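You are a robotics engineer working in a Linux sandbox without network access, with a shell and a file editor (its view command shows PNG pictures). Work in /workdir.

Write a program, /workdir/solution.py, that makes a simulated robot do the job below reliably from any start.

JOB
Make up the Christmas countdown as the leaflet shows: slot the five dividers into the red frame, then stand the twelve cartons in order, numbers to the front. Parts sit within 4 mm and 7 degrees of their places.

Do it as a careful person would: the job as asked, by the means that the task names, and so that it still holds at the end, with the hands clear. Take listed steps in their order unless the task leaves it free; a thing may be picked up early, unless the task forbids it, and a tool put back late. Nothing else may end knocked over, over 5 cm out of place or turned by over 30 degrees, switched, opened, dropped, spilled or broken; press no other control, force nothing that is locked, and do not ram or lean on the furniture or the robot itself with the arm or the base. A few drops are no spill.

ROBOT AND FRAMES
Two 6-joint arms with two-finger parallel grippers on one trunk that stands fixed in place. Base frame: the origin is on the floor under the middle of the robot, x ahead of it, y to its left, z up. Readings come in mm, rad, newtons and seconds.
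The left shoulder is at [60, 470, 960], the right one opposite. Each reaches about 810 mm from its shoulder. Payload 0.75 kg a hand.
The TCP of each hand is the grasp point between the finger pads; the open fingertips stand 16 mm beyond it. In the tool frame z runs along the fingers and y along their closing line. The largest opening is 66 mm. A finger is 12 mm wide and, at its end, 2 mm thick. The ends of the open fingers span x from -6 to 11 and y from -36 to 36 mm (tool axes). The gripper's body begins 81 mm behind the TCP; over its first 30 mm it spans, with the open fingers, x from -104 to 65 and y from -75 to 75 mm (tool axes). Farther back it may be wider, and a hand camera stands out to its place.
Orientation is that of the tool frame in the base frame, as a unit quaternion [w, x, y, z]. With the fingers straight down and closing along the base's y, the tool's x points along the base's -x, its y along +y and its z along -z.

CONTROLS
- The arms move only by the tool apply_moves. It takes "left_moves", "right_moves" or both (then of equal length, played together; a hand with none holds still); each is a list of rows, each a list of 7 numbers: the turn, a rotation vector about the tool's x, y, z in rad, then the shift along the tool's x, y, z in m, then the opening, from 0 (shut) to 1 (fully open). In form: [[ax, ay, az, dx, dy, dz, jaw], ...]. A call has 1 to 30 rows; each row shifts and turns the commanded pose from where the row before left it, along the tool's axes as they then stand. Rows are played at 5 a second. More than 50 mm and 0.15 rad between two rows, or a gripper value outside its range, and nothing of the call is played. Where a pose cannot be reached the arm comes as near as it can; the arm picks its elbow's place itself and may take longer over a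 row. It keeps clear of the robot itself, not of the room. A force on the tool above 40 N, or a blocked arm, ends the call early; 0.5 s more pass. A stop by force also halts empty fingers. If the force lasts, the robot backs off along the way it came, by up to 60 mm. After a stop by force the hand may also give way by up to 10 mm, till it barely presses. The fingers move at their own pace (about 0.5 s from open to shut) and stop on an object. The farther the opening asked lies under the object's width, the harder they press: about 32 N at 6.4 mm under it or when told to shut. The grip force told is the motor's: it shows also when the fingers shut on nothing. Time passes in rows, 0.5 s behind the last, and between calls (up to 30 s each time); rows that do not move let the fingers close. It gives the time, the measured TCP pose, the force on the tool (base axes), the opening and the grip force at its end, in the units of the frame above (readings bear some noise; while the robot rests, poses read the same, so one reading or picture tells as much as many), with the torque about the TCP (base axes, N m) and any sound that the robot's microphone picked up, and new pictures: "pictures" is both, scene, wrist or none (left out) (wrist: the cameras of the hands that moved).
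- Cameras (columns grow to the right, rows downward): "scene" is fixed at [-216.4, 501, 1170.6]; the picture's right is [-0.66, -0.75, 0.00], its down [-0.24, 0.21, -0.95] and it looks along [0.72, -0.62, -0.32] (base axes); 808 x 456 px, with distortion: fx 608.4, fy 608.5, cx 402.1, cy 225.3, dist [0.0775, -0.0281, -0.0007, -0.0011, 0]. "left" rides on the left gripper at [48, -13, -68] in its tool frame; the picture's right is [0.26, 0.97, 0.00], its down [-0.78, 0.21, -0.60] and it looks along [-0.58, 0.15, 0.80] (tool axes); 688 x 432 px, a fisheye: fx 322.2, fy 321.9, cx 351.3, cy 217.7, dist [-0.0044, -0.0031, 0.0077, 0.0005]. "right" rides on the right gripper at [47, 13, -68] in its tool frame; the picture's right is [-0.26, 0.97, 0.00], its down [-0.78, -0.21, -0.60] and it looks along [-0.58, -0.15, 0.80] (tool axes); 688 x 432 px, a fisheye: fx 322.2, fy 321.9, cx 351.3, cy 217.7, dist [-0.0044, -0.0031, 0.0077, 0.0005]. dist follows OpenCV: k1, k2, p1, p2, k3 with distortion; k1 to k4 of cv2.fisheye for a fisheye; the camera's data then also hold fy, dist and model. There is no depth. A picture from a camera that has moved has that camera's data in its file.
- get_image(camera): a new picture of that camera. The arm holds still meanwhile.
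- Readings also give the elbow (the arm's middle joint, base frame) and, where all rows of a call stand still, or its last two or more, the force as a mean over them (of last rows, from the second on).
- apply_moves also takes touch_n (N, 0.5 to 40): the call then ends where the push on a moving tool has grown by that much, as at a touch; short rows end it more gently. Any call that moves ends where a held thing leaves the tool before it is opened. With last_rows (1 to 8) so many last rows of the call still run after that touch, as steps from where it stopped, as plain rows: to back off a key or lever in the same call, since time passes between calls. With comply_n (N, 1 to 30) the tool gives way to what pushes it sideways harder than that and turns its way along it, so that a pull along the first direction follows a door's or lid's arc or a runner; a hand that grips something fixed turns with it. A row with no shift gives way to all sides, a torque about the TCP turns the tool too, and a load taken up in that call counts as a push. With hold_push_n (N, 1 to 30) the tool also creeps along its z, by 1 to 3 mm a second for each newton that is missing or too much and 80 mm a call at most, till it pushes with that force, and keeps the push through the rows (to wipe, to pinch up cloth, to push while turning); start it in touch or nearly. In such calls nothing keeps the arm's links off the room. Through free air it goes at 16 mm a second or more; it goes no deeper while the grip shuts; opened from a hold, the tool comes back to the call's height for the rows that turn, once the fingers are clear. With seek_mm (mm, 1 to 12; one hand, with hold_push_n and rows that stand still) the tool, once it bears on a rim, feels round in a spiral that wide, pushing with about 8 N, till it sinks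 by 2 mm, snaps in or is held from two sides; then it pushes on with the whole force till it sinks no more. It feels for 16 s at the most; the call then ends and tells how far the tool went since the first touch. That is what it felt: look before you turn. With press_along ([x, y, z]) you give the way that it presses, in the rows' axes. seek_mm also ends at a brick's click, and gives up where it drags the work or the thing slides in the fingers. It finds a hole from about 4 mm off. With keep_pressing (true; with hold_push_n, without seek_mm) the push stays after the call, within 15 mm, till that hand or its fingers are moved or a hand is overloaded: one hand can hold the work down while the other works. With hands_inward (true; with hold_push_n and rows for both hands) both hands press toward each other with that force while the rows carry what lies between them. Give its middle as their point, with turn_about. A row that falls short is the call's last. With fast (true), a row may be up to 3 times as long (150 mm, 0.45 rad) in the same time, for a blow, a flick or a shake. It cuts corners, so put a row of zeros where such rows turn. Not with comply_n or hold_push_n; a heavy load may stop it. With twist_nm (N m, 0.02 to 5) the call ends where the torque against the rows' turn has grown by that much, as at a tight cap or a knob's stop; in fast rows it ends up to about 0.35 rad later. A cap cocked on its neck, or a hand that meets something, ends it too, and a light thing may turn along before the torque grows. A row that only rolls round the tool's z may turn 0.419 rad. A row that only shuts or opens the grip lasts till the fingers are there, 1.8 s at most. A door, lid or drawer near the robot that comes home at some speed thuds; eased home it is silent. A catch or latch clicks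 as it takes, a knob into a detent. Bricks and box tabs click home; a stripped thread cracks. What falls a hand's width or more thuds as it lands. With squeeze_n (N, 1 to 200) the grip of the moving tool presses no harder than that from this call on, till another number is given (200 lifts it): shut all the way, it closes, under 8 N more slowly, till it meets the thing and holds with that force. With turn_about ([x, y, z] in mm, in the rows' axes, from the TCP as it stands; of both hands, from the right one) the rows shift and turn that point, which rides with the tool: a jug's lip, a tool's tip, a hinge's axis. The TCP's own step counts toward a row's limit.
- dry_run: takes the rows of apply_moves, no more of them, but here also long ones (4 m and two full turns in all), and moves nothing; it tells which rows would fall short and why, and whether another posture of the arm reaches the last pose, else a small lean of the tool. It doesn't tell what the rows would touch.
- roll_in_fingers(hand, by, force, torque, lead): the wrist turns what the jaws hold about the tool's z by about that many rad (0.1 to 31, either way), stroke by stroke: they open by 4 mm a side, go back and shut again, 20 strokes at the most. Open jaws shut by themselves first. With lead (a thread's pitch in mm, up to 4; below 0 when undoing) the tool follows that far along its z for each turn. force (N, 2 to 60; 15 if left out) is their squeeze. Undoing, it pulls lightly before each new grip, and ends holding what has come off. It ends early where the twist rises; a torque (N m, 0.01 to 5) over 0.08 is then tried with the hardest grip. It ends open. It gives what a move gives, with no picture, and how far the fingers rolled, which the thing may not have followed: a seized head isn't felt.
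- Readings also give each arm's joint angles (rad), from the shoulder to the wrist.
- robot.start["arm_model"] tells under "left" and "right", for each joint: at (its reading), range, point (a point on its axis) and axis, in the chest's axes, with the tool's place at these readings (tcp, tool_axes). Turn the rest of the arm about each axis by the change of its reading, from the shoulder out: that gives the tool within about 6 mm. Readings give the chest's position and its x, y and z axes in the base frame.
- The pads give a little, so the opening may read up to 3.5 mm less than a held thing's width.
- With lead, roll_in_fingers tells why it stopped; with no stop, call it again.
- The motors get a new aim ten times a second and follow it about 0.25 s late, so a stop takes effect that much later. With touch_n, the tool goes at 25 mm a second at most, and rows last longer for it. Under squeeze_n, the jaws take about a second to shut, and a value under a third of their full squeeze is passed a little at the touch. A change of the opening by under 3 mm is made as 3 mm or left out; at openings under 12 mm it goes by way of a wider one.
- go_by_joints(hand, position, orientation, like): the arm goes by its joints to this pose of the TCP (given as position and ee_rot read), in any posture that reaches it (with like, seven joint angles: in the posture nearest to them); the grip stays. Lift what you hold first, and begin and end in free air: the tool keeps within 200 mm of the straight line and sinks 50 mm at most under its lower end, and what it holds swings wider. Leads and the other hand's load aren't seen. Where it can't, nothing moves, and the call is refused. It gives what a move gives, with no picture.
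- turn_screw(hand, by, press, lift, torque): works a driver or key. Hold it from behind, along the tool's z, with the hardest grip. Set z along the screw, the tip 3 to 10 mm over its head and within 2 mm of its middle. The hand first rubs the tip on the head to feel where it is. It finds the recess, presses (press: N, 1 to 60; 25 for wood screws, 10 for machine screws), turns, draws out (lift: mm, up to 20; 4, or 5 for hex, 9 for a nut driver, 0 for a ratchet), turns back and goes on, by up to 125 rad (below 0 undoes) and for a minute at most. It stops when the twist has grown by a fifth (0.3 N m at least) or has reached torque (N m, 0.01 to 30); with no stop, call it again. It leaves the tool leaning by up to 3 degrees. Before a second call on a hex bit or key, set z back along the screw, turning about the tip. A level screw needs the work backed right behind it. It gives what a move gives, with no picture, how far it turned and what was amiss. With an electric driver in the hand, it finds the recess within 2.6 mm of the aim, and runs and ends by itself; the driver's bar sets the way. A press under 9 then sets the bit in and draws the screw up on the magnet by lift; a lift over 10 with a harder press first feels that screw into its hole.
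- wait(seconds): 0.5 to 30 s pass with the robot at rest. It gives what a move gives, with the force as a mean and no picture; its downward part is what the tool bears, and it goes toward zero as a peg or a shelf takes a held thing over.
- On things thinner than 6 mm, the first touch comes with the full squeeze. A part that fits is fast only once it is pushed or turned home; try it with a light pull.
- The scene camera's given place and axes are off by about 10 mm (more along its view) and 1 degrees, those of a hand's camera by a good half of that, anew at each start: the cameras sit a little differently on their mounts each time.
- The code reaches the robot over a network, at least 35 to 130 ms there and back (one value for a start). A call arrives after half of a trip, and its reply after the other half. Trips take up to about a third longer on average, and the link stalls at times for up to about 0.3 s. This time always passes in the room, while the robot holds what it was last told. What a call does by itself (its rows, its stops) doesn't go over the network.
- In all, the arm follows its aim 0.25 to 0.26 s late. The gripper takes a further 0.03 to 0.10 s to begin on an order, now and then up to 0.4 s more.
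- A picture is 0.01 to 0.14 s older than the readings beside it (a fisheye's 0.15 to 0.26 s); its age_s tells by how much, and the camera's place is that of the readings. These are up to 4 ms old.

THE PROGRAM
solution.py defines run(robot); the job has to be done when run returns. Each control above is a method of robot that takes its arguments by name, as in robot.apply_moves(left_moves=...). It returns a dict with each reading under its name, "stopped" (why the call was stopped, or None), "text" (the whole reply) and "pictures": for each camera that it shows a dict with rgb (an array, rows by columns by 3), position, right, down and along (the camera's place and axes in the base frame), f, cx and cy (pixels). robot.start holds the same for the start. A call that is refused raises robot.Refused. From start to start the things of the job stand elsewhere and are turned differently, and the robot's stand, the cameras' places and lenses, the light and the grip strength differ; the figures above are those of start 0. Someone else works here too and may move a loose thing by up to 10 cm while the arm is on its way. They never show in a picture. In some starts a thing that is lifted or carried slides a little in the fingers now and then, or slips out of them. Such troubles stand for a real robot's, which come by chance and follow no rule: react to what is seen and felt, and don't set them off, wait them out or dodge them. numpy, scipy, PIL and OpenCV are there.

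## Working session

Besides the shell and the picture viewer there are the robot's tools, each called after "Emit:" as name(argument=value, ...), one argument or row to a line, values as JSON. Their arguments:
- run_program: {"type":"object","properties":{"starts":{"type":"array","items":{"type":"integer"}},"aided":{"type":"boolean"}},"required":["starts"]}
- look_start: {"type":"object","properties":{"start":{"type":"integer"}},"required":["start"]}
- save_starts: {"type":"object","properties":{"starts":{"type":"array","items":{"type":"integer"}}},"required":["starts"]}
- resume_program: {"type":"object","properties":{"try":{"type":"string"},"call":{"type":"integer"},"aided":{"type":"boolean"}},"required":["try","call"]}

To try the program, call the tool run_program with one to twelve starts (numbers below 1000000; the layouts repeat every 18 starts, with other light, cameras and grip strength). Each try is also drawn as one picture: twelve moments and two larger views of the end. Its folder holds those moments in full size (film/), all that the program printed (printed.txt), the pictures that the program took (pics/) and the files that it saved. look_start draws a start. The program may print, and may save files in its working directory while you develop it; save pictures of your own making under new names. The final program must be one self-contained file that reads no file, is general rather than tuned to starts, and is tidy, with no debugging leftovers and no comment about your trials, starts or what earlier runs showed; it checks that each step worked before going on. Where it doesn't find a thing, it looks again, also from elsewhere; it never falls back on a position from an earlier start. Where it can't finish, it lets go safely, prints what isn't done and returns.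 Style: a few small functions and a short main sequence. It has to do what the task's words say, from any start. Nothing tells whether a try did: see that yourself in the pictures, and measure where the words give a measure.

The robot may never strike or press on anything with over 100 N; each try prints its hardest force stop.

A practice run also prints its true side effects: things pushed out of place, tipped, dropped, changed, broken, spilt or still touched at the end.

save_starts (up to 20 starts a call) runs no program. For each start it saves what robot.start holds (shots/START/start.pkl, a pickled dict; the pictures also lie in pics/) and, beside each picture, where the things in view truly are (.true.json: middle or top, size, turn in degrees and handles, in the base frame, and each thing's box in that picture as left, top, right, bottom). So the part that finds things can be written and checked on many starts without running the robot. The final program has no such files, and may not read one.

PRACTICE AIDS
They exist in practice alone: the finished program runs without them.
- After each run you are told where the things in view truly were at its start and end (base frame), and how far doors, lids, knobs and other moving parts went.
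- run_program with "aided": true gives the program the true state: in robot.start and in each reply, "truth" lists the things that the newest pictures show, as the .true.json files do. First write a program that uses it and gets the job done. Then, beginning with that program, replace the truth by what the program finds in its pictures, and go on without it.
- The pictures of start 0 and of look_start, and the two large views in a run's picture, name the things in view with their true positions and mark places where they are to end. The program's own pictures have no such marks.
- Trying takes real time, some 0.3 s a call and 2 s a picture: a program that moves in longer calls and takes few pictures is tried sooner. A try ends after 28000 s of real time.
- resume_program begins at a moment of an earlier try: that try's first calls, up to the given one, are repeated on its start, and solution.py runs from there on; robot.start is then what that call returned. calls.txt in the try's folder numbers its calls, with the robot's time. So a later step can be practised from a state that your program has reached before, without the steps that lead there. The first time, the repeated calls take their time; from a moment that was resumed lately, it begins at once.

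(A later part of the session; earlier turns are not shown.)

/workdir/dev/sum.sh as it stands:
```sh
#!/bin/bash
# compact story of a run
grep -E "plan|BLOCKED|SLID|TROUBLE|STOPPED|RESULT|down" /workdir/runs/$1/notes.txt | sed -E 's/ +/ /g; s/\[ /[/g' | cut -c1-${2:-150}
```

Emit:
run_program(
  starts=[400,401,402,403,404,405,406,407,408,409,410,411],
)

```text
start 400: the program ran to its end; ended at 1213 s after 759 calls; force stops 0; side effects: none; picture: runs/023_start400/film.png
truly, at the start (base frame, mm): long divider middle [433.0, 80.0, 759.0], turned -90.0 degrees; long divider middle [378.0, 80.0, 759.0], turned -90.0 degrees; short divider middle [443.0, 305.0, 759.0], turned -90.0 degrees; short divider middle [383.0, 305.0, 759.0], turned -90.0 degrees; short divider middle [423.0, -145.0, 759.0], turned -90.0 degrees; red favor carton middle [623.0, -220.0, 775.0], turned -85.0 degrees; cream favor carton middle [538.0, 230.0, 775.0], turned -98.0 degrees; green favor carton middle [538.0, -145.0, 775.0], turned -78.0 degrees; pink favor carton middle [623.0, 305.0, 775.0], turned -94.0 degrees; teal favor carton middle [610.0, -65.0, 775.0], turned 112.0 degrees; gold favor carton middle [548.0, 374.0, 775.0], turned 0.0 degrees; white favor carton middle [623.0, 230.0, 775.0], turned -85.0 degrees; blue favor carton middle [538.0, -220.0, 775.0], turned -98.0 degrees; orange favor carton middle [538.0, 305.0, 775.0], turned -78.0 degrees; purple favor carton middle [538.0, -70.0, 775.0], turned -94.0 degrees; brown favor carton middle [623.0, 380.0, 775.0], turned -81.0 degrees
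truly, at the end (base frame, mm): long divider middle [583.0, 81.0, 762.0], turned -90.0 degrees; long divider middle [542.0, 81.0, 762.0], turned -90.0 degrees; short divider middle [562.0, 123.0, 762.0], turned 0.0 degrees; short divider middle [562.0, 81.0, 762.0], turned 0.0 degrees; short divider middle [562.0, 39.0, 762.0], turned 0.0 degrees; red favor carton middle [603.0, 142.0, 778.0], turned -90.0 degrees; cream favor carton middle [603.0, 101.0, 778.0], turned -90.0 degrees; green favor carton middle [603.0, 59.0, 778.0], turned -90.0 degrees; pink favor carton middle [603.0, 17.0, 778.0], turned -90.0 degrees; teal favor carton middle [561.0, 144.0, 778.0], turned 90.0 degrees; gold favor carton middle [561.0, 101.0, 778.0], turned -90.0 degrees; white favor carton middle [561.0, 59.0, 778.0], turned -90.0 degrees; blue favor carton middle [561.0, 16.0, 778.0], turned -90.0 degrees; orange favor carton middle [521.0, 143.0, 778.0], turned -90.0 degrees; purple favor carton middle [520.0, 101.0, 778.0], turned -90.0 degrees; brown favor carton middle [521.0, 59.0, 778.0], turned -89.0 degrees
real 1586 cpu 66 calls 759 sim 1213.0

start 401: the program ran to its end; ended at 1070 s after 621 calls; force stops 0; side effects: none; picture: runs/023_start401/film.png
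truly, at the start (base frame, mm): long divider middle [333.0, -70.0, 759.0], turned -90.0 degrees; long divider middle [278.0, -70.0, 759.0], turned -90.0 degrees; short divider middle [343.0, 155.0, 759.0], turned -90.0 degrees; short divider middle [283.0, 155.0, 759.0], turned -90.0 degrees; short divider middle [323.0, -295.0, 759.0], turned -90.0 degrees; red favor carton middle [534.0, -366.0, 775.0], turned -89.0 degrees; cream favor carton middle [438.0, 80.0, 775.0], turned -98.0 degrees; green favor carton middle [454.0, -283.0, 775.0], turned -108.0 degrees; pink favor carton middle [523.0, 155.0, 775.0], turned -94.0 degrees; teal favor carton middle [523.0, -220.0, 775.0], turned -81.0 degrees; gold favor carton middle [456.0, 241.0, 775.0], turned 83.0 degrees; white favor carton middle [523.0, 80.0, 775.0], turned -85.0 degrees; blue favor carton middle [438.0, -370.0, 775.0], turned -98.0 degrees; orange favor carton middle [438.0, 155.0, 775.0], turned -78.0 degrees; purple favor carton middle [438.0, -220.0, 775.0], turned -94.0 degrees; brown favor carton middle [523.0, 230.0, 775.0], turned -81.0 degrees
truly, at the end (base frame, mm): long divider middle [484.0, -71.0, 762.0], turned 90.0 degrees; long divider middle [442.0, -71.0, 762.0], turned 90.0 degrees; short divider middle [463.0, -70.0, 762.0], turned 180.0 degrees; short divider middle [463.0, -28.0, 762.0], turned 180.0 degrees; short divider middle [463.0, -113.0, 762.0], turned 0.0 degrees; red favor carton middle [506.0, -7.0, 778.0], turned 90.0 degrees; cream favor carton middle [504.0, -49.0, 778.0], turned -90.0 degrees; green favor carton middle [504.0, -90.0, 778.0], turned 90.0 degrees; pink favor carton middle [505.0, -132.0, 778.0], turned -90.0 degrees; teal favor carton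 middle [463.0, -6.0, 778.0], turned -90.0 degrees; gold favor carton middle [464.0, -48.0, 778.0], turned 90.0 degrees; white favor carton middle [461.0, -91.0, 778.0], turned -90.0 degrees; blue favor carton middle [462.0, -133.0, 778.0], turned 90.0 degrees; orange favor carton middle [420.0, -7.0, 778.0], turned -90.0 degrees; purple favor carton middle [421.0, -49.0, 778.0], turned 90.0 degrees; brown favor carton middle [422.0, -90.0, 778.0], turned -90.0 degrees
Starting over: carton 12 (grey) is not where it was
real 1350 cpu 58 calls 621 sim 1070.0

start 402: the program ran to its end; ended at 1047 s after 653 calls; force stops 0; side effects: none; picture: runs/023_start402/film.png
truly, at the start (base frame, mm): long divider middle [433.0, 80.0, 759.0], turned -90.0 degrees; long divider middle [378.0, 80.0, 759.0], turned -90.0 degrees; short divider middle [443.0, 305.0, 759.0], turned -90.0 degrees; short divider middle [383.0, 305.0, 759.0], turned -90.0 degrees; short divider middle [423.0, -145.0, 759.0], turned -90.0 degrees; red favor carton middle [610.0, -204.0, 775.0], turned -13.0 degrees; cream favor carton middle [538.0, 230.0, 775.0], turned -98.0 degrees; green favor carton middle [557.0, -141.0, 775.0], turned 49.0 degrees; pink favor carton middle [623.0, 305.0, 775.0], turned -94.0 degrees; teal favor carton middle [623.0, -70.0, 775.0], turned -81.0 degrees; gold favor carton middle [548.0, 375.0, 775.0], turned 127.0 degrees; white favor carton middle [623.0, 230.0, 775.0], turned -85.0 degrees; blue favor carton middle [538.0, -220.0, 775.0], turned -98.0 degrees; orange favor carton middle [538.0, 305.0, 775.0], turned -78.0 degrees; purple favor carton middle [539.0, -51.0, 775.0], turned -80.0 degrees; brown favor carton middle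 [623.0, 380.0, 775.0], turned -81.0 degrees
truly, at the end (base frame, mm): long divider middle [584.0, 79.0, 762.0], turned -89.0 degrees; long divider middle [542.0, 79.0, 762.0], turned -89.0 degrees; short divider middle [562.0, 121.0, 762.0], turned 1.0 degrees; short divider middle [563.0, 80.0, 762.0], turned 1.0 degrees; short divider middle [563.0, 37.0, 762.0], turned 1.0 degrees; red favor carton middle [603.0, 142.0, 778.0], turned 91.0 degrees; cream favor carton middle [605.0, 100.0, 778.0], turned -89.0 degrees; green favor carton middle [604.0, 58.0, 778.0], turned 91.0 degrees; pink favor carton middle [605.0, 16.0, 778.0], turned -89.0 degrees; teal favor carton middle [561.0, 141.0, 778.0], turned -89.0 degrees; gold favor carton middle [562.0, 99.0, 778.0], turned 91.0 degrees; white favor carton middle [562.0, 58.0, 778.0], turned -89.0 degrees; blue favor carton middle [565.0, 18.0, 778.0], turned -89.0 degrees; orange favor carton middle [521.0, 142.0, 778.0], turned -89.0 degrees; purple favor carton middle [520.0, 100.0, 778.0], turned -89.0 degrees; brown favor carton middle [521.0, 59.0, 778.0], turned -89.0 degrees
real 1335 cpu 57 calls 653 sim 1047.2

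start 403: the program ran to its end; ended at 1179 s after 723 calls; force stops 0; side effects: none; picture: runs/023_start403/film.png
truly, at the start (base frame, mm): long divider middle [433.0, 80.0, 759.0], turned -90.0 degrees; long divider middle [378.0, 80.0, 759.0], turned -90.0 degrees; short divider middle [443.0, 305.0, 759.0], turned -90.0 degrees; short divider middle [383.0, 305.0, 759.0], turned -90.0 degrees; short divider middle [423.0, -145.0, 759.0], turned -90.0 degrees; red favor carton middle [623.0, -220.0, 775.0], turned -85.0 degrees; cream favor carton middle [538.0, 230.0, 775.0], turned -98.0 degrees; green favor carton middle [538.0, -145.0, 775.0], turned -78.0 degrees; pink favor carton middle [611.0, 300.0, 775.0], turned -149.0 degrees; teal favor carton middle [623.0, -70.0, 775.0], turned -81.0 degrees; gold favor carton middle [553.0, 393.0, 775.0], turned 89.0 degrees; white favor carton middle [623.0, 230.0, 775.0], turned -85.0 degrees; blue favor carton middle [538.0, -220.0, 775.0], turned -98.0 degrees; orange favor carton middle [541.0, 291.0, 775.0], turned 24.0 degrees; purple favor carton middle [542.0, -51.0, 775.0], turned 67.0 degrees; brown favor carton middle [623.0, 380.0, 775.0], turned -81.0 degrees
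truly, at the end (base frame, mm): long divider middle [584.0, 82.0, 762.0], turned -90.0 degrees; long divider middle [543.0, 82.0, 762.0], turned -90.0 degrees; short divider middle [563.0, 124.0, 762.0], turned 0.0 degrees; short divider middle [563.0, 82.0, 762.0], turned 1.0 degrees; short divider middle [564.0, 40.0, 762.0], turned 0.0 degrees; red favor carton middle [606.0, 144.0, 778.0], turned -89.0 degrees; cream favor carton middle [605.0, 103.0, 778.0], turned -89.0 degrees; green favor carton middle [604.0, 62.0, 778.0], turned -90.0 degrees; pink favor carton middle [604.0, 20.0, 778.0], turned 90.0 degrees; teal favor carton middle [562.0, 145.0, 778.0], turned -90.0 degrees; gold favor carton middle [562.0, 104.0, 778.0], turned 90.0 degrees; white favor carton middle [562.0, 62.0, 778.0], turned -90.0 degrees; blue favor carton middle [562.0, 19.0, 778.0], turned -90.0 degrees; orange favor carton middle [520.0, 144.0, 778.0], turned 90.0 degrees; purple favor carton middle [521.0, 102.0, 778.0], turned 90.0 degrees; brown favor carton middle [522.0, 60.0, 778.0], turned -90.0 degrees
Starting over: carton 3 (green) is not where it was
real 1447 cpu 67 calls 723 sim 1178.8

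start 404: the program ran to its end; ended at 1047 s after 641 calls; force stops 0; side effects: none; picture: runs/023_start404/film.png
truly, at the start (base frame, mm): long divider middle [383.0, -20.0, 759.0], turned -90.0 degrees; long divider middle [328.0, -20.0, 759.0], turned -90.0 degrees; short divider middle [393.0, 205.0, 759.0], turned -90.0 degrees; short divider middle [333.0, 205.0, 759.0], turned -90.0 degrees; short divider middle [373.0, -245.0, 759.0], turned -90.0 degrees; red favor carton middle [573.0, -320.0, 775.0], turned -85.0 degrees; cream favor carton middle [488.0, 130.0, 775.0], turned -98.0 degrees; green favor carton middle [470.0, -253.0, 775.0], turned 32.0 degrees; pink favor carton middle [573.0, 205.0, 775.0], turned -94.0 degrees; teal favor carton middle [573.0, -170.0, 775.0], turned -81.0 degrees; gold favor carton middle [488.0, 280.0, 775.0], turned -104.0 degrees; white favor carton middle [573.0, 130.0, 775.0], turned -85.0 degrees; blue favor carton middle [488.0, -320.0, 775.0], turned -98.0 degrees; orange favor carton middle [471.0, 210.0, 775.0], turned 53.0 degrees; purple favor carton middle [483.0, -151.0, 775.0], turned -117.0 degrees; brown favor carton middle [573.0, 280.0, 775.0], turned -81.0 degrees
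truly, at the end (base frame, mm): long divider middle [492.0, -19.0, 762.0], turned -90.0 degrees; short divider middle [513.0, 23.0, 762.0], turned 0.0 degrees; short divider middle [512.0, -19.0, 762.0], turned 0.0 degrees; short divider middle [512.0, -61.0, 762.0], turned 0.0 degrees; red favor carton middle [554.0, 42.0, 778.0], turned 89.0 degrees; cream favor carton middle [554.0, 1.0, 778.0], turned -90.0 degrees; green favor carton middle [554.0, -42.0, 778.0], turned -90.0 degrees; pink favor carton middle [554.0, -82.0, 778.0], turned -90.0 degrees; teal favor carton middle [512.0, 42.0, 778.0], turned -90.0 degrees; gold favor carton middle [513.0, 1.0, 778.0], turned -90.0 degrees; white favor carton middle [513.0, -40.0, 778.0], turned -90.0 degrees; blue favor carton middle [513.0, -82.0, 778.0], turned 90.0 degrees; orange favor carton middle [472.0, 42.0, 778.0], turned 90.0 degrees; purple favor carton middle [472.0, 3.0, 778.0], turned -91.0 degrees; brown favor carton middle [471.0, -40.0, 778.0], turned -90.0 degrees; grey favor carton middle [471.0, -83.0, 778.0], turned -91.0 degrees
real 1384 cpu 60 calls 641 sim 1046.7

start 405: the program ran to its end; ended at 1041 s after 644 calls; force stops 0; side effects: none; picture: runs/023_start405/film.png
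truly, at the start (base frame, mm): long divider middle [383.0, 80.0, 759.0], turned -90.0 degrees; long divider middle [328.0, 80.0, 759.0], turned -90.0 degrees; short divider middle [393.0, 305.0, 759.0], turned -90.0 degrees; short divider middle [333.0, 305.0, 759.0], turned -90.0 degrees; short divider middle [373.0, -145.0, 759.0], turned -90.0 degrees; red favor carton middle [573.0, -220.0, 775.0], turned -85.0 degrees; cream favor carton middle [488.0, 230.0, 775.0], turned -98.0 degrees; green favor carton middle [507.0, -133.0, 775.0], turned -43.0 degrees; pink favor carton middle [573.0, 305.0, 775.0], turned -94.0 degrees; teal favor carton middle [583.0, -80.0, 775.0], turned -63.0 degrees; gold favor carton middle [508.0, 389.0, 775.0], turned -132.0 degrees; white favor carton middle [573.0, 230.0, 775.0], turned -85.0 degrees; blue favor carton middle [488.0, -220.0, 775.0], turned -98.0 degrees; orange favor carton middle [488.0, 305.0, 775.0], turned -78.0 degrees; purple favor carton middle [488.0, -70.0, 775.0], turned -94.0 degrees; brown favor carton middle [590.0, 371.0, 775.0], turned 60.0 degrees
truly, at the end (base frame, mm): long divider middle [535.0, 80.0, 762.0], turned -90.0 degrees; long divider middle [494.0, 80.0, 762.0], turned -90.0 degrees; short divider middle [515.0, 80.0, 762.0], turned 0.0 degrees; short divider middle [515.0, 122.0, 762.0], turned 0.0 degrees; short divider middle [515.0, 38.0, 762.0], turned 0.0 degrees; red favor carton middle [556.0, 144.0, 778.0], turned -90.0 degrees; cream favor carton middle [556.0, 102.0, 778.0], turned -90.0 degrees; green favor carton middle [557.0, 60.0, 778.0], turned 90.0 degrees; pink favor carton middle [556.0, 18.0, 778.0], turned -90.0 degrees; teal favor carton middle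 [514.0, 143.0, 778.0], turned -90.0 degrees; gold favor carton middle [514.0, 102.0, 778.0], turned -90.0 degrees; white favor carton middle [514.0, 60.0, 778.0], turned -90.0 degrees; blue favor carton middle [514.0, 18.0, 778.0], turned -90.0 degrees; orange favor carton middle [471.0, 144.0, 778.0], turned -90.0 degrees; purple favor carton middle [472.0, 101.0, 778.0], turned -90.0 degrees; brown favor carton middle [471.0, 60.0, 778.0], turned 90.0 degrees
real 1361 cpu 60 calls 644 sim 1040.5

start 406: the program ran to its end; ended at 1021 s after 595 calls; force stops 0; side effects: none; picture: runs/023_start406/film.png
truly, at the start (base frame, mm): long divider middle [333.0, -20.0, 759.0], turned -90.0 degrees; long divider middle [278.0, -20.0, 759.0], turned -90.0 degrees; short divider middle [343.0, 205.0, 759.0], turned -90.0 degrees; short divider middle [283.0, 205.0, 759.0], turned -90.0 degrees; short divider middle [323.0, -245.0, 759.0], turned -90.0 degrees; red favor carton middle [511.0, -334.0, 775.0], turned 111.0 degrees; cream favor carton middle [447.0, 125.0, 775.0], turned 163.0 degrees; green favor carton middle [438.0, -245.0, 775.0], turned -78.0 degrees; pink favor carton middle [504.0, 196.0, 775.0], turned -68.0 degrees; teal favor carton middle [523.0, -170.0, 775.0], turned -81.0 degrees; gold favor carton middle [438.0, 280.0, 775.0], turned -104.0 degrees; white favor carton middle [523.0, 130.0, 775.0], turned -85.0 degrees; blue favor carton middle [438.0, -320.0, 775.0], turned -98.0 degrees; orange favor carton middle [438.0, 205.0, 775.0], turned -78.0 degrees; purple favor carton middle [438.0, -170.0, 775.0], turned -94.0 degrees; brown favor carton middle [523.0, 280.0, 775.0], turned -81.0 degrees
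truly, at the end (base frame, mm): long divider middle [485.0, -20.0, 762.0], turned -90.0 degrees; long divider middle [442.0, -19.0, 762.0], turned -90.0 degrees; short divider middle [463.0, -20.0, 762.0], turned 0.0 degrees; short divider middle [464.0, 22.0, 762.0], turned 180.0 degrees; short divider middle [464.0, -62.0, 762.0], turned 0.0 degrees; red favor carton middle [506.0, 42.0, 778.0], turned -89.0 degrees; cream favor carton middle [506.0, 0.0, 778.0], turned 90.0 degrees; green favor carton middle [504.0, -40.0, 778.0], turned 90.0 degrees; pink favor carton middle [504.0, -82.0, 778.0], turned -90.0 degrees; teal favor carton middle [462.0, 44.0, 778.0], turned -90.0 degrees; gold favor carton middle [463.0, 1.0, 778.0], turned -90.0 degrees; white favor carton middle [462.0, -41.0, 778.0], turned -90.0 degrees; blue favor carton middle [462.0, -83.0, 778.0], turned 90.0 degrees; orange favor carton middle [421.0, 43.0, 778.0], turned -91.0 degrees; purple favor carton middle [420.0, 0.0, 778.0], turned 90.0 degrees; brown favor carton middle [420.0, -39.0, 778.0], turned -90.0 degrees
real 1320 cpu 55 calls 595 sim 1021.2

start 407: the program ran to its end; ended at 1051 s after 627 calls; force stops 0; side effects: none; picture: runs/023_start407/film.png
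truly, at the start (base frame, mm): long divider middle [333.0, -20.0, 759.0], turned -90.0 degrees; long divider middle [278.0, -20.0, 759.0], turned -90.0 degrees; short divider middle [343.0, 205.0, 759.0], turned -90.0 degrees; short divider middle [283.0, 205.0, 759.0], turned -90.0 degrees; short divider middle [323.0, -245.0, 759.0], turned -90.0 degrees; red favor carton middle [543.0, -305.0, 775.0], turned 64.0 degrees; cream favor carton middle [438.0, 130.0, 775.0], turned -98.0 degrees; green favor carton middle [438.0, -245.0, 775.0], turned -78.0 degrees; pink favor carton middle [523.0, 205.0, 775.0], turned -94.0 degrees; teal favor carton middle [538.0, -171.0, 775.0], turned 17.0 degrees; gold favor carton middle [438.0, 280.0, 775.0], turned -104.0 degrees; white favor carton middle [540.0, 145.0, 775.0], turned 104.0 degrees; blue favor carton middle [447.0, -314.0, 775.0], turned -44.0 degrees; orange favor carton middle [438.0, 205.0, 775.0], turned -78.0 degrees; purple favor carton middle [447.0, -180.0, 775.0], turned 13.0 degrees; brown favor carton middle [523.0, 280.0, 775.0], turned -81.0 degrees
truly, at the end (base frame, mm): long divider middle [485.0, -19.0, 762.0], turned -90.0 degrees; long divider middle [443.0, -19.0, 762.0], turned -90.0 degrees; short divider middle [464.0, -19.0, 762.0], turned 0.0 degrees; short divider middle [464.0, 23.0, 762.0], turned 180.0 degrees; short divider middle [464.0, -62.0, 762.0], turned 0.0 degrees; red favor carton middle [504.0, 42.0, 778.0], turned 90.0 degrees; cream favor carton middle [504.0, 2.0, 778.0], turned -90.0 degrees; green favor carton middle [505.0, -41.0, 778.0], turned 90.0 degrees; pink favor carton middle [504.0, -83.0, 778.0], turned -90.0 degrees; teal favor carton middle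 [462.0, 44.0, 778.0], turned 90.0 degrees; gold favor carton middle [463.0, 1.0, 778.0], turned -91.0 degrees; white favor carton middle [464.0, -40.0, 778.0], turned 91.0 degrees; blue favor carton middle [464.0, -82.0, 778.0], turned 90.0 degrees; orange favor carton middle [422.0, 44.0, 778.0], turned -91.0 degrees; purple favor carton middle [421.0, 1.0, 778.0], turned 90.0 degrees; brown favor carton middle [421.0, -40.0, 778.0], turned -90.0 degrees
Starting over: carton 4 (pink) is not where it was
real 1286 cpu 60 calls 627 sim 1050.6

start 408: the program ran to its end; ended at 944 s after 578 calls; force stops 0; side effects: none; picture: runs/023_start408/film.png
truly, at the start (base frame, mm): long divider middle [333.0, 80.0, 759.0], turned -90.0 degrees; long divider middle [278.0, 80.0, 759.0], turned -90.0 degrees; short divider middle [343.0, 305.0, 759.0], turned -90.0 degrees; short divider middle [283.0, 305.0, 759.0], turned -90.0 degrees; short divider middle [323.0, -145.0, 759.0], turned -90.0 degrees; red favor carton middle [523.0, -220.0, 775.0], turned -85.0 degrees; cream favor carton middle [438.0, 230.0, 775.0], turned -98.0 degrees; green favor carton middle [438.0, -145.0, 775.0], turned -78.0 degrees; pink favor carton middle [523.0, 305.0, 775.0], turned -94.0 degrees; teal favor carton middle [523.0, -70.0, 775.0], turned -81.0 degrees; gold favor carton middle [438.0, 380.0, 775.0], turned -104.0 degrees; white favor carton middle [523.0, 230.0, 775.0], turned -85.0 degrees; blue favor carton middle [438.0, -220.0, 775.0], turned -98.0 degrees; orange favor carton middle [423.0, 311.0, 775.0], turned 68.0 degrees; purple favor carton middle [438.0, -70.0, 775.0], turned -94.0 degrees; brown favor carton middle [523.0,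 380.0, 775.0], turned -81.0 degrees
truly, at the end (base frame, mm): long divider middle [484.0, 80.0, 762.0], turned -90.0 degrees; long divider middle [442.0, 80.0, 762.0], turned -90.0 degrees; short divider middle [463.0, 122.0, 762.0], turned 0.0 degrees; short divider middle [463.0, 80.0, 762.0], turned 180.0 degrees; short divider middle [463.0, 38.0, 762.0], turned 0.0 degrees; red favor carton middle [506.0, 141.0, 778.0], turned 90.0 degrees; cream favor carton middle [504.0, 100.0, 778.0], turned -90.0 degrees; green favor carton middle [507.0, 59.0, 778.0], turned -90.0 degrees; pink favor carton middle [507.0, 15.0, 778.0], turned -90.0 degrees; teal favor carton middle [463.0, 143.0, 778.0], turned -90.0 degrees; gold favor carton middle [462.0, 102.0, 778.0], turned -90.0 degrees; white favor carton middle [462.0, 61.0, 778.0], turned -90.0 degrees; blue favor carton middle [463.0, 17.0, 778.0], turned 90.0 degrees; orange favor carton middle [420.0, 143.0, 778.0], turned 90.0 degrees; purple favor carton middle [421.0, 102.0, 778.0], turned -91.0 degrees; brown favor carton middle [421.0, 58.0, 778.0], turned -90.0 degrees
real 1215 cpu 55 calls 578 sim 944.1

start 409: the program ran to its end; ended at 1120 s after 676 calls; force stops 0; side effects: none; picture: runs/023_start409/film.png
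truly, at the start (base frame, mm): long divider middle [333.0, -70.0, 759.0], turned -90.0 degrees; long divider middle [278.0, -70.0, 759.0], turned -90.0 degrees; short divider middle [343.0, 155.0, 759.0], turned -90.0 degrees; short divider middle [283.0, 155.0, 759.0], turned -90.0 degrees; short divider middle [323.0, -295.0, 759.0], turned -90.0 degrees; red favor carton middle [523.0, -370.0, 775.0], turned -85.0 degrees; cream favor carton middle [438.0, 80.0, 775.0], turned -98.0 degrees; green favor carton middle [438.0, -295.0, 775.0], turned -78.0 degrees; pink favor carton middle [523.0, 155.0, 775.0], turned -94.0 degrees; teal favor carton middle [523.0, -220.0, 775.0], turned -81.0 degrees; gold favor carton middle [422.0, 230.0, 775.0], turned -162.0 degrees; white favor carton middle [523.0, 80.0, 775.0], turned -85.0 degrees; blue favor carton middle [438.0, -370.0, 775.0], turned -98.0 degrees; orange favor carton middle [438.0, 155.0, 775.0], turned -78.0 degrees; purple favor carton middle [418.0, -205.0, 775.0], turned 50.0 degrees; brown favor carton middle [523.0, 230.0, 775.0], turned -81.0 degrees
truly, at the end (base frame, mm): long divider middle [484.0, -69.0, 762.0], turned -88.0 degrees; long divider middle [442.0, -70.0, 762.0], turned -88.0 degrees; short divider middle [462.0, -28.0, 762.0], turned 2.0 degrees; short divider middle [463.0, -70.0, 762.0], turned -178.0 degrees; short divider middle [464.0, -112.0, 762.0], turned -178.0 degrees; red favor carton middle [505.0, -7.0, 778.0], turned -88.0 degrees; cream favor carton middle [504.0, -49.0, 778.0], turned -88.0 degrees; green favor carton middle [505.0, -91.0, 778.0], turned -88.0 degrees; pink favor carton middle [506.0, -132.0, 778.0], turned -88.0 degrees; teal favor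 carton middle [463.0, -6.0, 778.0], turned -88.0 degrees; gold favor carton middle [463.0, -49.0, 778.0], turned -89.0 degrees; white favor carton middle [463.0, -90.0, 778.0], turned -88.0 degrees; blue favor carton middle [464.0, -131.0, 778.0], turned -88.0 degrees; orange favor carton middle [421.0, -7.0, 778.0], turned -89.0 degrees; purple favor carton middle [421.0, -48.0, 778.0], turned 92.0 degrees; brown favor carton middle [421.0, -91.0, 778.0], turned -88.0 degrees
Starting over: carton 4 (pink) is not where it was
real 1473 cpu 64 calls 676 sim 1120.1

start 410: the program ran to its end; ended at 1064 s after 667 calls; force stops 0; side effects: none; picture: runs/023_start410/film.png
truly, at the start (base frame, mm): long divider middle [433.0, 30.0, 759.0], turned -90.0 degrees; long divider middle [378.0, 30.0, 759.0], turned -90.0 degrees; short divider middle [443.0, 255.0, 759.0], turned -90.0 degrees; short divider middle [383.0, 255.0, 759.0], turned -90.0 degrees; short divider middle [423.0, -195.0, 759.0], turned -90.0 degrees; red favor carton middle [623.0, -270.0, 775.0], turned -85.0 degrees; cream favor carton middle [538.0, 180.0, 775.0], turned -98.0 degrees; green favor carton middle [538.0, -195.0, 775.0], turned -78.0 degrees; pink favor carton middle [623.0, 255.0, 775.0], turned -94.0 degrees; teal favor carton middle [623.0, -120.0, 775.0], turned -81.0 degrees; gold favor carton middle [538.0, 330.0, 775.0], turned -104.0 degrees; white favor carton middle [623.0, 180.0, 775.0], turned -85.0 degrees; blue favor carton middle [538.0, -270.0, 775.0], turned -98.0 degrees; orange favor carton middle [546.0, 241.0, 775.0], turned -121.0 degrees; purple favor carton middle [538.0, -120.0, 775.0], turned -94.0 degrees; brown favor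 carton middle [623.0, 330.0, 775.0], turned -81.0 degrees
truly, at the end (base frame, mm): long divider middle [585.0, 29.0, 762.0], turned -90.0 degrees; long divider middle [544.0, 29.0, 762.0], turned -90.0 degrees; short divider middle [564.0, 30.0, 762.0], turned 0.0 degrees; short divider middle [564.0, 72.0, 762.0], turned 0.0 degrees; short divider middle [564.0, -12.0, 762.0], turned 0.0 degrees; red favor carton middle [607.0, 92.0, 778.0], turned -91.0 degrees; cream favor carton middle [606.0, 51.0, 778.0], turned -90.0 degrees; green favor carton middle [606.0, 7.0, 778.0], turned -92.0 degrees; pink favor carton middle [607.0, -33.0, 778.0], turned -91.0 degrees; teal favor carton middle [564.0, 93.0, 778.0], turned -90.0 degrees; gold favor carton middle [564.0, 50.0, 778.0], turned -90.0 degrees; white favor carton middle [563.0, 8.0, 778.0], turned -90.0 degrees; blue favor carton middle [563.0, -34.0, 778.0], turned -91.0 degrees; orange favor carton middle [521.0, 93.0, 778.0], turned 89.0 degrees; purple favor carton middle [521.0, 51.0, 778.0], turned -90.0 degrees; brown favor carton middle [521.0, 10.0, 778.0], turned -90.0 degrees
real 1356 cpu 62 calls 667 sim 1063.9

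start 411: the program ran to its end; ended at 1605 s after 1056 calls; force stops 0; side effects: none; picture: runs/023_start411/film.png
truly, at the start (base frame, mm): long divider middle [383.0, -70.0, 759.0], turned -90.0 degrees; long divider middle [328.0, -70.0, 759.0], turned -90.0 degrees; short divider middle [393.0, 155.0, 759.0], turned -90.0 degrees; short divider middle [333.0, 155.0, 759.0], turned -90.0 degrees; short divider middle [373.0, -295.0, 759.0], turned -90.0 degrees; red favor carton middle [573.0, -370.0, 775.0], turned -85.0 degrees; cream favor carton middle [488.0, 80.0, 775.0], turned -98.0 degrees; green favor carton middle [488.0, -295.0, 775.0], turned -78.0 degrees; pink favor carton middle [573.0, 155.0, 775.0], turned -94.0 degrees; teal favor carton middle [573.0, -220.0, 775.0], turned -81.0 degrees; gold favor carton middle [488.0, 230.0, 775.0], turned -104.0 degrees; white favor carton middle [583.0, 97.0, 775.0], turned -42.0 degrees; blue favor carton middle [488.0, -370.0, 775.0], turned -98.0 degrees; orange favor carton middle [488.0, 155.0, 775.0], turned -78.0 degrees; purple favor carton middle [488.0, -220.0, 775.0], turned -94.0 degrees; brown favor carton middle [581.0, 242.0, 775.0], turned -49.0 degrees
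truly, at the end (base frame, mm): long divider middle [534.0, -70.0, 762.0], turned -90.0 degrees; long divider middle [492.0, -70.0, 762.0], turned 90.0 degrees; short divider middle [513.0, -28.0, 762.0], turned -180.0 degrees; short divider middle [513.0, -70.0, 762.0], turned -180.0 degrees; short divider middle [513.0, -112.0, 762.0], turned 0.0 degrees; red favor carton middle [556.0, -8.0, 778.0], turned 90.0 degrees; cream favor carton middle [557.0, -49.0, 778.0], turned -90.0 degrees; green favor carton middle [555.0, -91.0, 778.0], turned 91.0 degrees; pink favor carton middle [554.0, -133.0, 778.0], turned -89.0 degrees; teal favor carton middle [513.0, -8.0, 778.0], turned -90.0 degrees; gold favor carton middle [513.0, -49.0, 778.0], turned -90.0 degrees; white favor carton middle [512.0, -92.0, 778.0], turned -90.0 degrees; blue favor carton middle [512.0, -134.0, 778.0], turned 90.0 degrees; orange favor carton middle [472.0, -6.0, 778.0], turned -90.0 degrees; purple favor carton middle [470.0, -49.0, 778.0], turned 90.0 degrees; brown favor carton middle [472.0, -91.0, 778.0], turned -90.0 degrees
Starting over: long divider 2 does not go in
Starting over: long divider 2 does not go in
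real 2252 cpu 77 calls 1056 sim 1604.9
```

```bash
cd /workdir/dev; grep "RESULT long" ../runs/023_start404/notes.txt | sed -E 's/ +/ /g' | cut -c1-130; ./sum.sh 023_start411 130 | awk '{n=substr($1,2)+0; if(n<620)print}' | grep -v "^$" | head -40; for r in ../runs/023_*; do echo -n "$(basename $r | cut -c10-): $(grep -cE 'BLOCKED' $r/notes.txt) b $(grep 'RESULT carton 12' $r/notes.txt | tail -1 | awk '{print $7}'); "; done
```

```text
[97 197] RESULT long divider 1 True 0.42 0.4 [0.1 0.5 0.2] [-0.1 -0.8 0. ] frame [-0. 0.1 -0.1]
[126 236] RESULT long divider 2 True 0.36 0.39 [0.2 0.1 0.3] [ 0. -0.7 -0.1] frame [0. 0.6 0.1]
[67 139] plan long divider 1 right lean 25 along 21 cost 4 (2 + 2) direct 4 to [21. 0. 3.] twist 180
[79 177] SLID
[95 194] BLOCKED dip 0.0 end 4.0 foot 10.2 [-0.08 0.76 7.22] [-0.74 0.08 -1.29]
[113 217] SLID
[113 217] BLOCKED dip 0.0 end 4.0 foot 11.7 [-0.24 -0.23 8.66] [-2.82 0.83 -0.55]
[135 243] BLOCKED dip 0.0 end 4.0 foot 10.8 [0.19 1.66 7.77] [-0.88 -0.08 -0.98]
[149 260] BLOCKED dip 0.0 end 4.0 foot 10.6 [-0.05 -0.38 7.62] [-0.59 0.23 -0.83]
[155 269] SLID
[168 282] BLOCKED dip 0.0 end 4.0 foot 19.2 [0.1 1.62 16.23] [-0.03 0.62 0.96]
[192 310] down dip 0.0 end 4.0 foot 6.8 [0. 3.09 3.85] [-0.32 -0.32 -0.04]
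[198 320] RESULT long divider 1 True 0.42 0.37 [-0. 0.5 -0. ] [-0.1 -0.5 0. ] frame [2.1 -0.1 4.9]
[198 320] plan long divider 2 right lean 15 along 21 cost 4 (2 + 2) direct 4 to [-21. 0. 3.] twist 0
[210 348] SLID
[225 364] BLOCKED dip 0.0 end 4.0 foot 11.3 [-0.24 0.46 8.26] [-0.18 0.2 -0.96]
[240 383] BLOCKED dip 0.0 end 4.0 foot 11.3 [-0.39 0.95 8.34] [-0.27 0.46 -0.95]
[256 403] BLOCKED dip 0.0 end 4.0 foot 11.6 [-0.2 -0.65 8.55] [-0.32 0.18 -0.79]
[271 421] BLOCKED dip 0.0 end 4.0 foot 11.3 [0.34 0.44 8.33] [-0.56 0.64 -0.83]
[287 441] BLOCKED dip 0.0 end 4.0 foot 19.2 [0.16 -2.41 16.16] [0.16 0.19 0.78]
[304 461] BLOCKED dip 0.0 end 4.0 foot 11.2 [-1.1 1.89 8.23] [-0.59 0.22 -1. ]
[319 480] BLOCKED dip 0.0 end 4.0 foot 10.9 [-0.56 -0.45 7.92] [-0.48 0.19 -0.6 ]
[338 503] BLOCKED dip 0.0 end 4.0 foot 11.0 [-0.03 -0.57 7.99] [-0.4 0.39 -0.65]
[339 505] TROUBLE long divider 2 does not go in
[357 531] BLOCKED dip 0.0 end 4.0 foot 11.3 [-0.21 -0.27 8.32] [-0.5 0.53 -0.64]
[382 560] BLOCKED dip 0.0 end 4.0 foot 11.1 [0.42 -0.46 8.15] [-0.6 0.53 -0.67]
[401 582] BLOCKED dip 0.0 end 4.0 foot 11.0 [-0.22 0.24 7.98] [-0.12 0.26 -0.8 ]
[419 604] BLOCKED dip 0.0 end 4.0 foot 11.0 [-0.17 0.27 8. ] [-0.55 0.46 -0.64]
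[435 623] BLOCKED dip 0.0 end 4.0 foot 10.9 [0.66 1.22 7.92] [-0.53 0.58 -0.73]
[455 648] BLOCKED dip 0.0 end 4.0 foot 11.1 [-0.63 -0.53 8.12] [-0.56 -0.16 -0.81]
[473 669] BLOCKED dip 0.0 end 4.0 foot 10.6 [0.23 -0.64 7.58] [-0.46 0.5 -0.9 ]
[489 689] BLOCKED dip 0.0 end 4.0 foot 17.9 [-0.78 -1.84 14.86] [0.2 0.44 0.85]
[490 691] TROUBLE long divider 2 does not go in
[506 714] BLOCKED dip 0.0 end 4.0 foot 17.3 [-0.56 1.04 14.26] [-0.24 0.5 0.24]
[529 740] down dip 0.0 end 4.0 foot 5.9 [0.74 2.99 2.94] [-0.08 -0.15 0.03]
[535 751] RESULT long divider 2 True 0.46 0.44 [-0.2 -0.1 0. ] [0.2 -1.3 -0.1] frame [9.8 -0.3 10.1]
[535 751] plan short divider 1 right lean 35 along 40 cost 11 (5 + 6) direct 11 to [0. 42. 3.] twist 180
[559 787] down dip 0.0 end 4.0 foot 3.8 [-0.44 0.17 0.79] [0.08 -0.07 -0.19]
[565 796] RESULT short divider 1 True 0.35 0.41 [-0.2 -0.1 0.2] [0. -0.3 -0.2] frame [10. -0.1 9.7]
[565 796] plan short divider 2 right lean 42 along -8 cost 8 (2 + 6) direct 8 to [0. 0. 3.] twist 180
[588 831] down dip 0.0 end 4.0 foot 3.3 [-0.05 0.92 0.35] [0.08 -0.47 -0.08]
[594 841] RESULT short divider 2 True 0.33 0.41 [-0.3 0.1 0.3] [-0.4 0.3 -0.1] frame [10.2 0.2 8.1]
400: 4 b True; 401: 0 b True; 402: 0 b True; 403: 1 b True; 404: 0 b True; 405: 3 b True; 406: 1 b True; 407: 1 b True; 408: 0 b True; 409: 3 b True; 410: 0 b True; 411: 22 b True; 
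```

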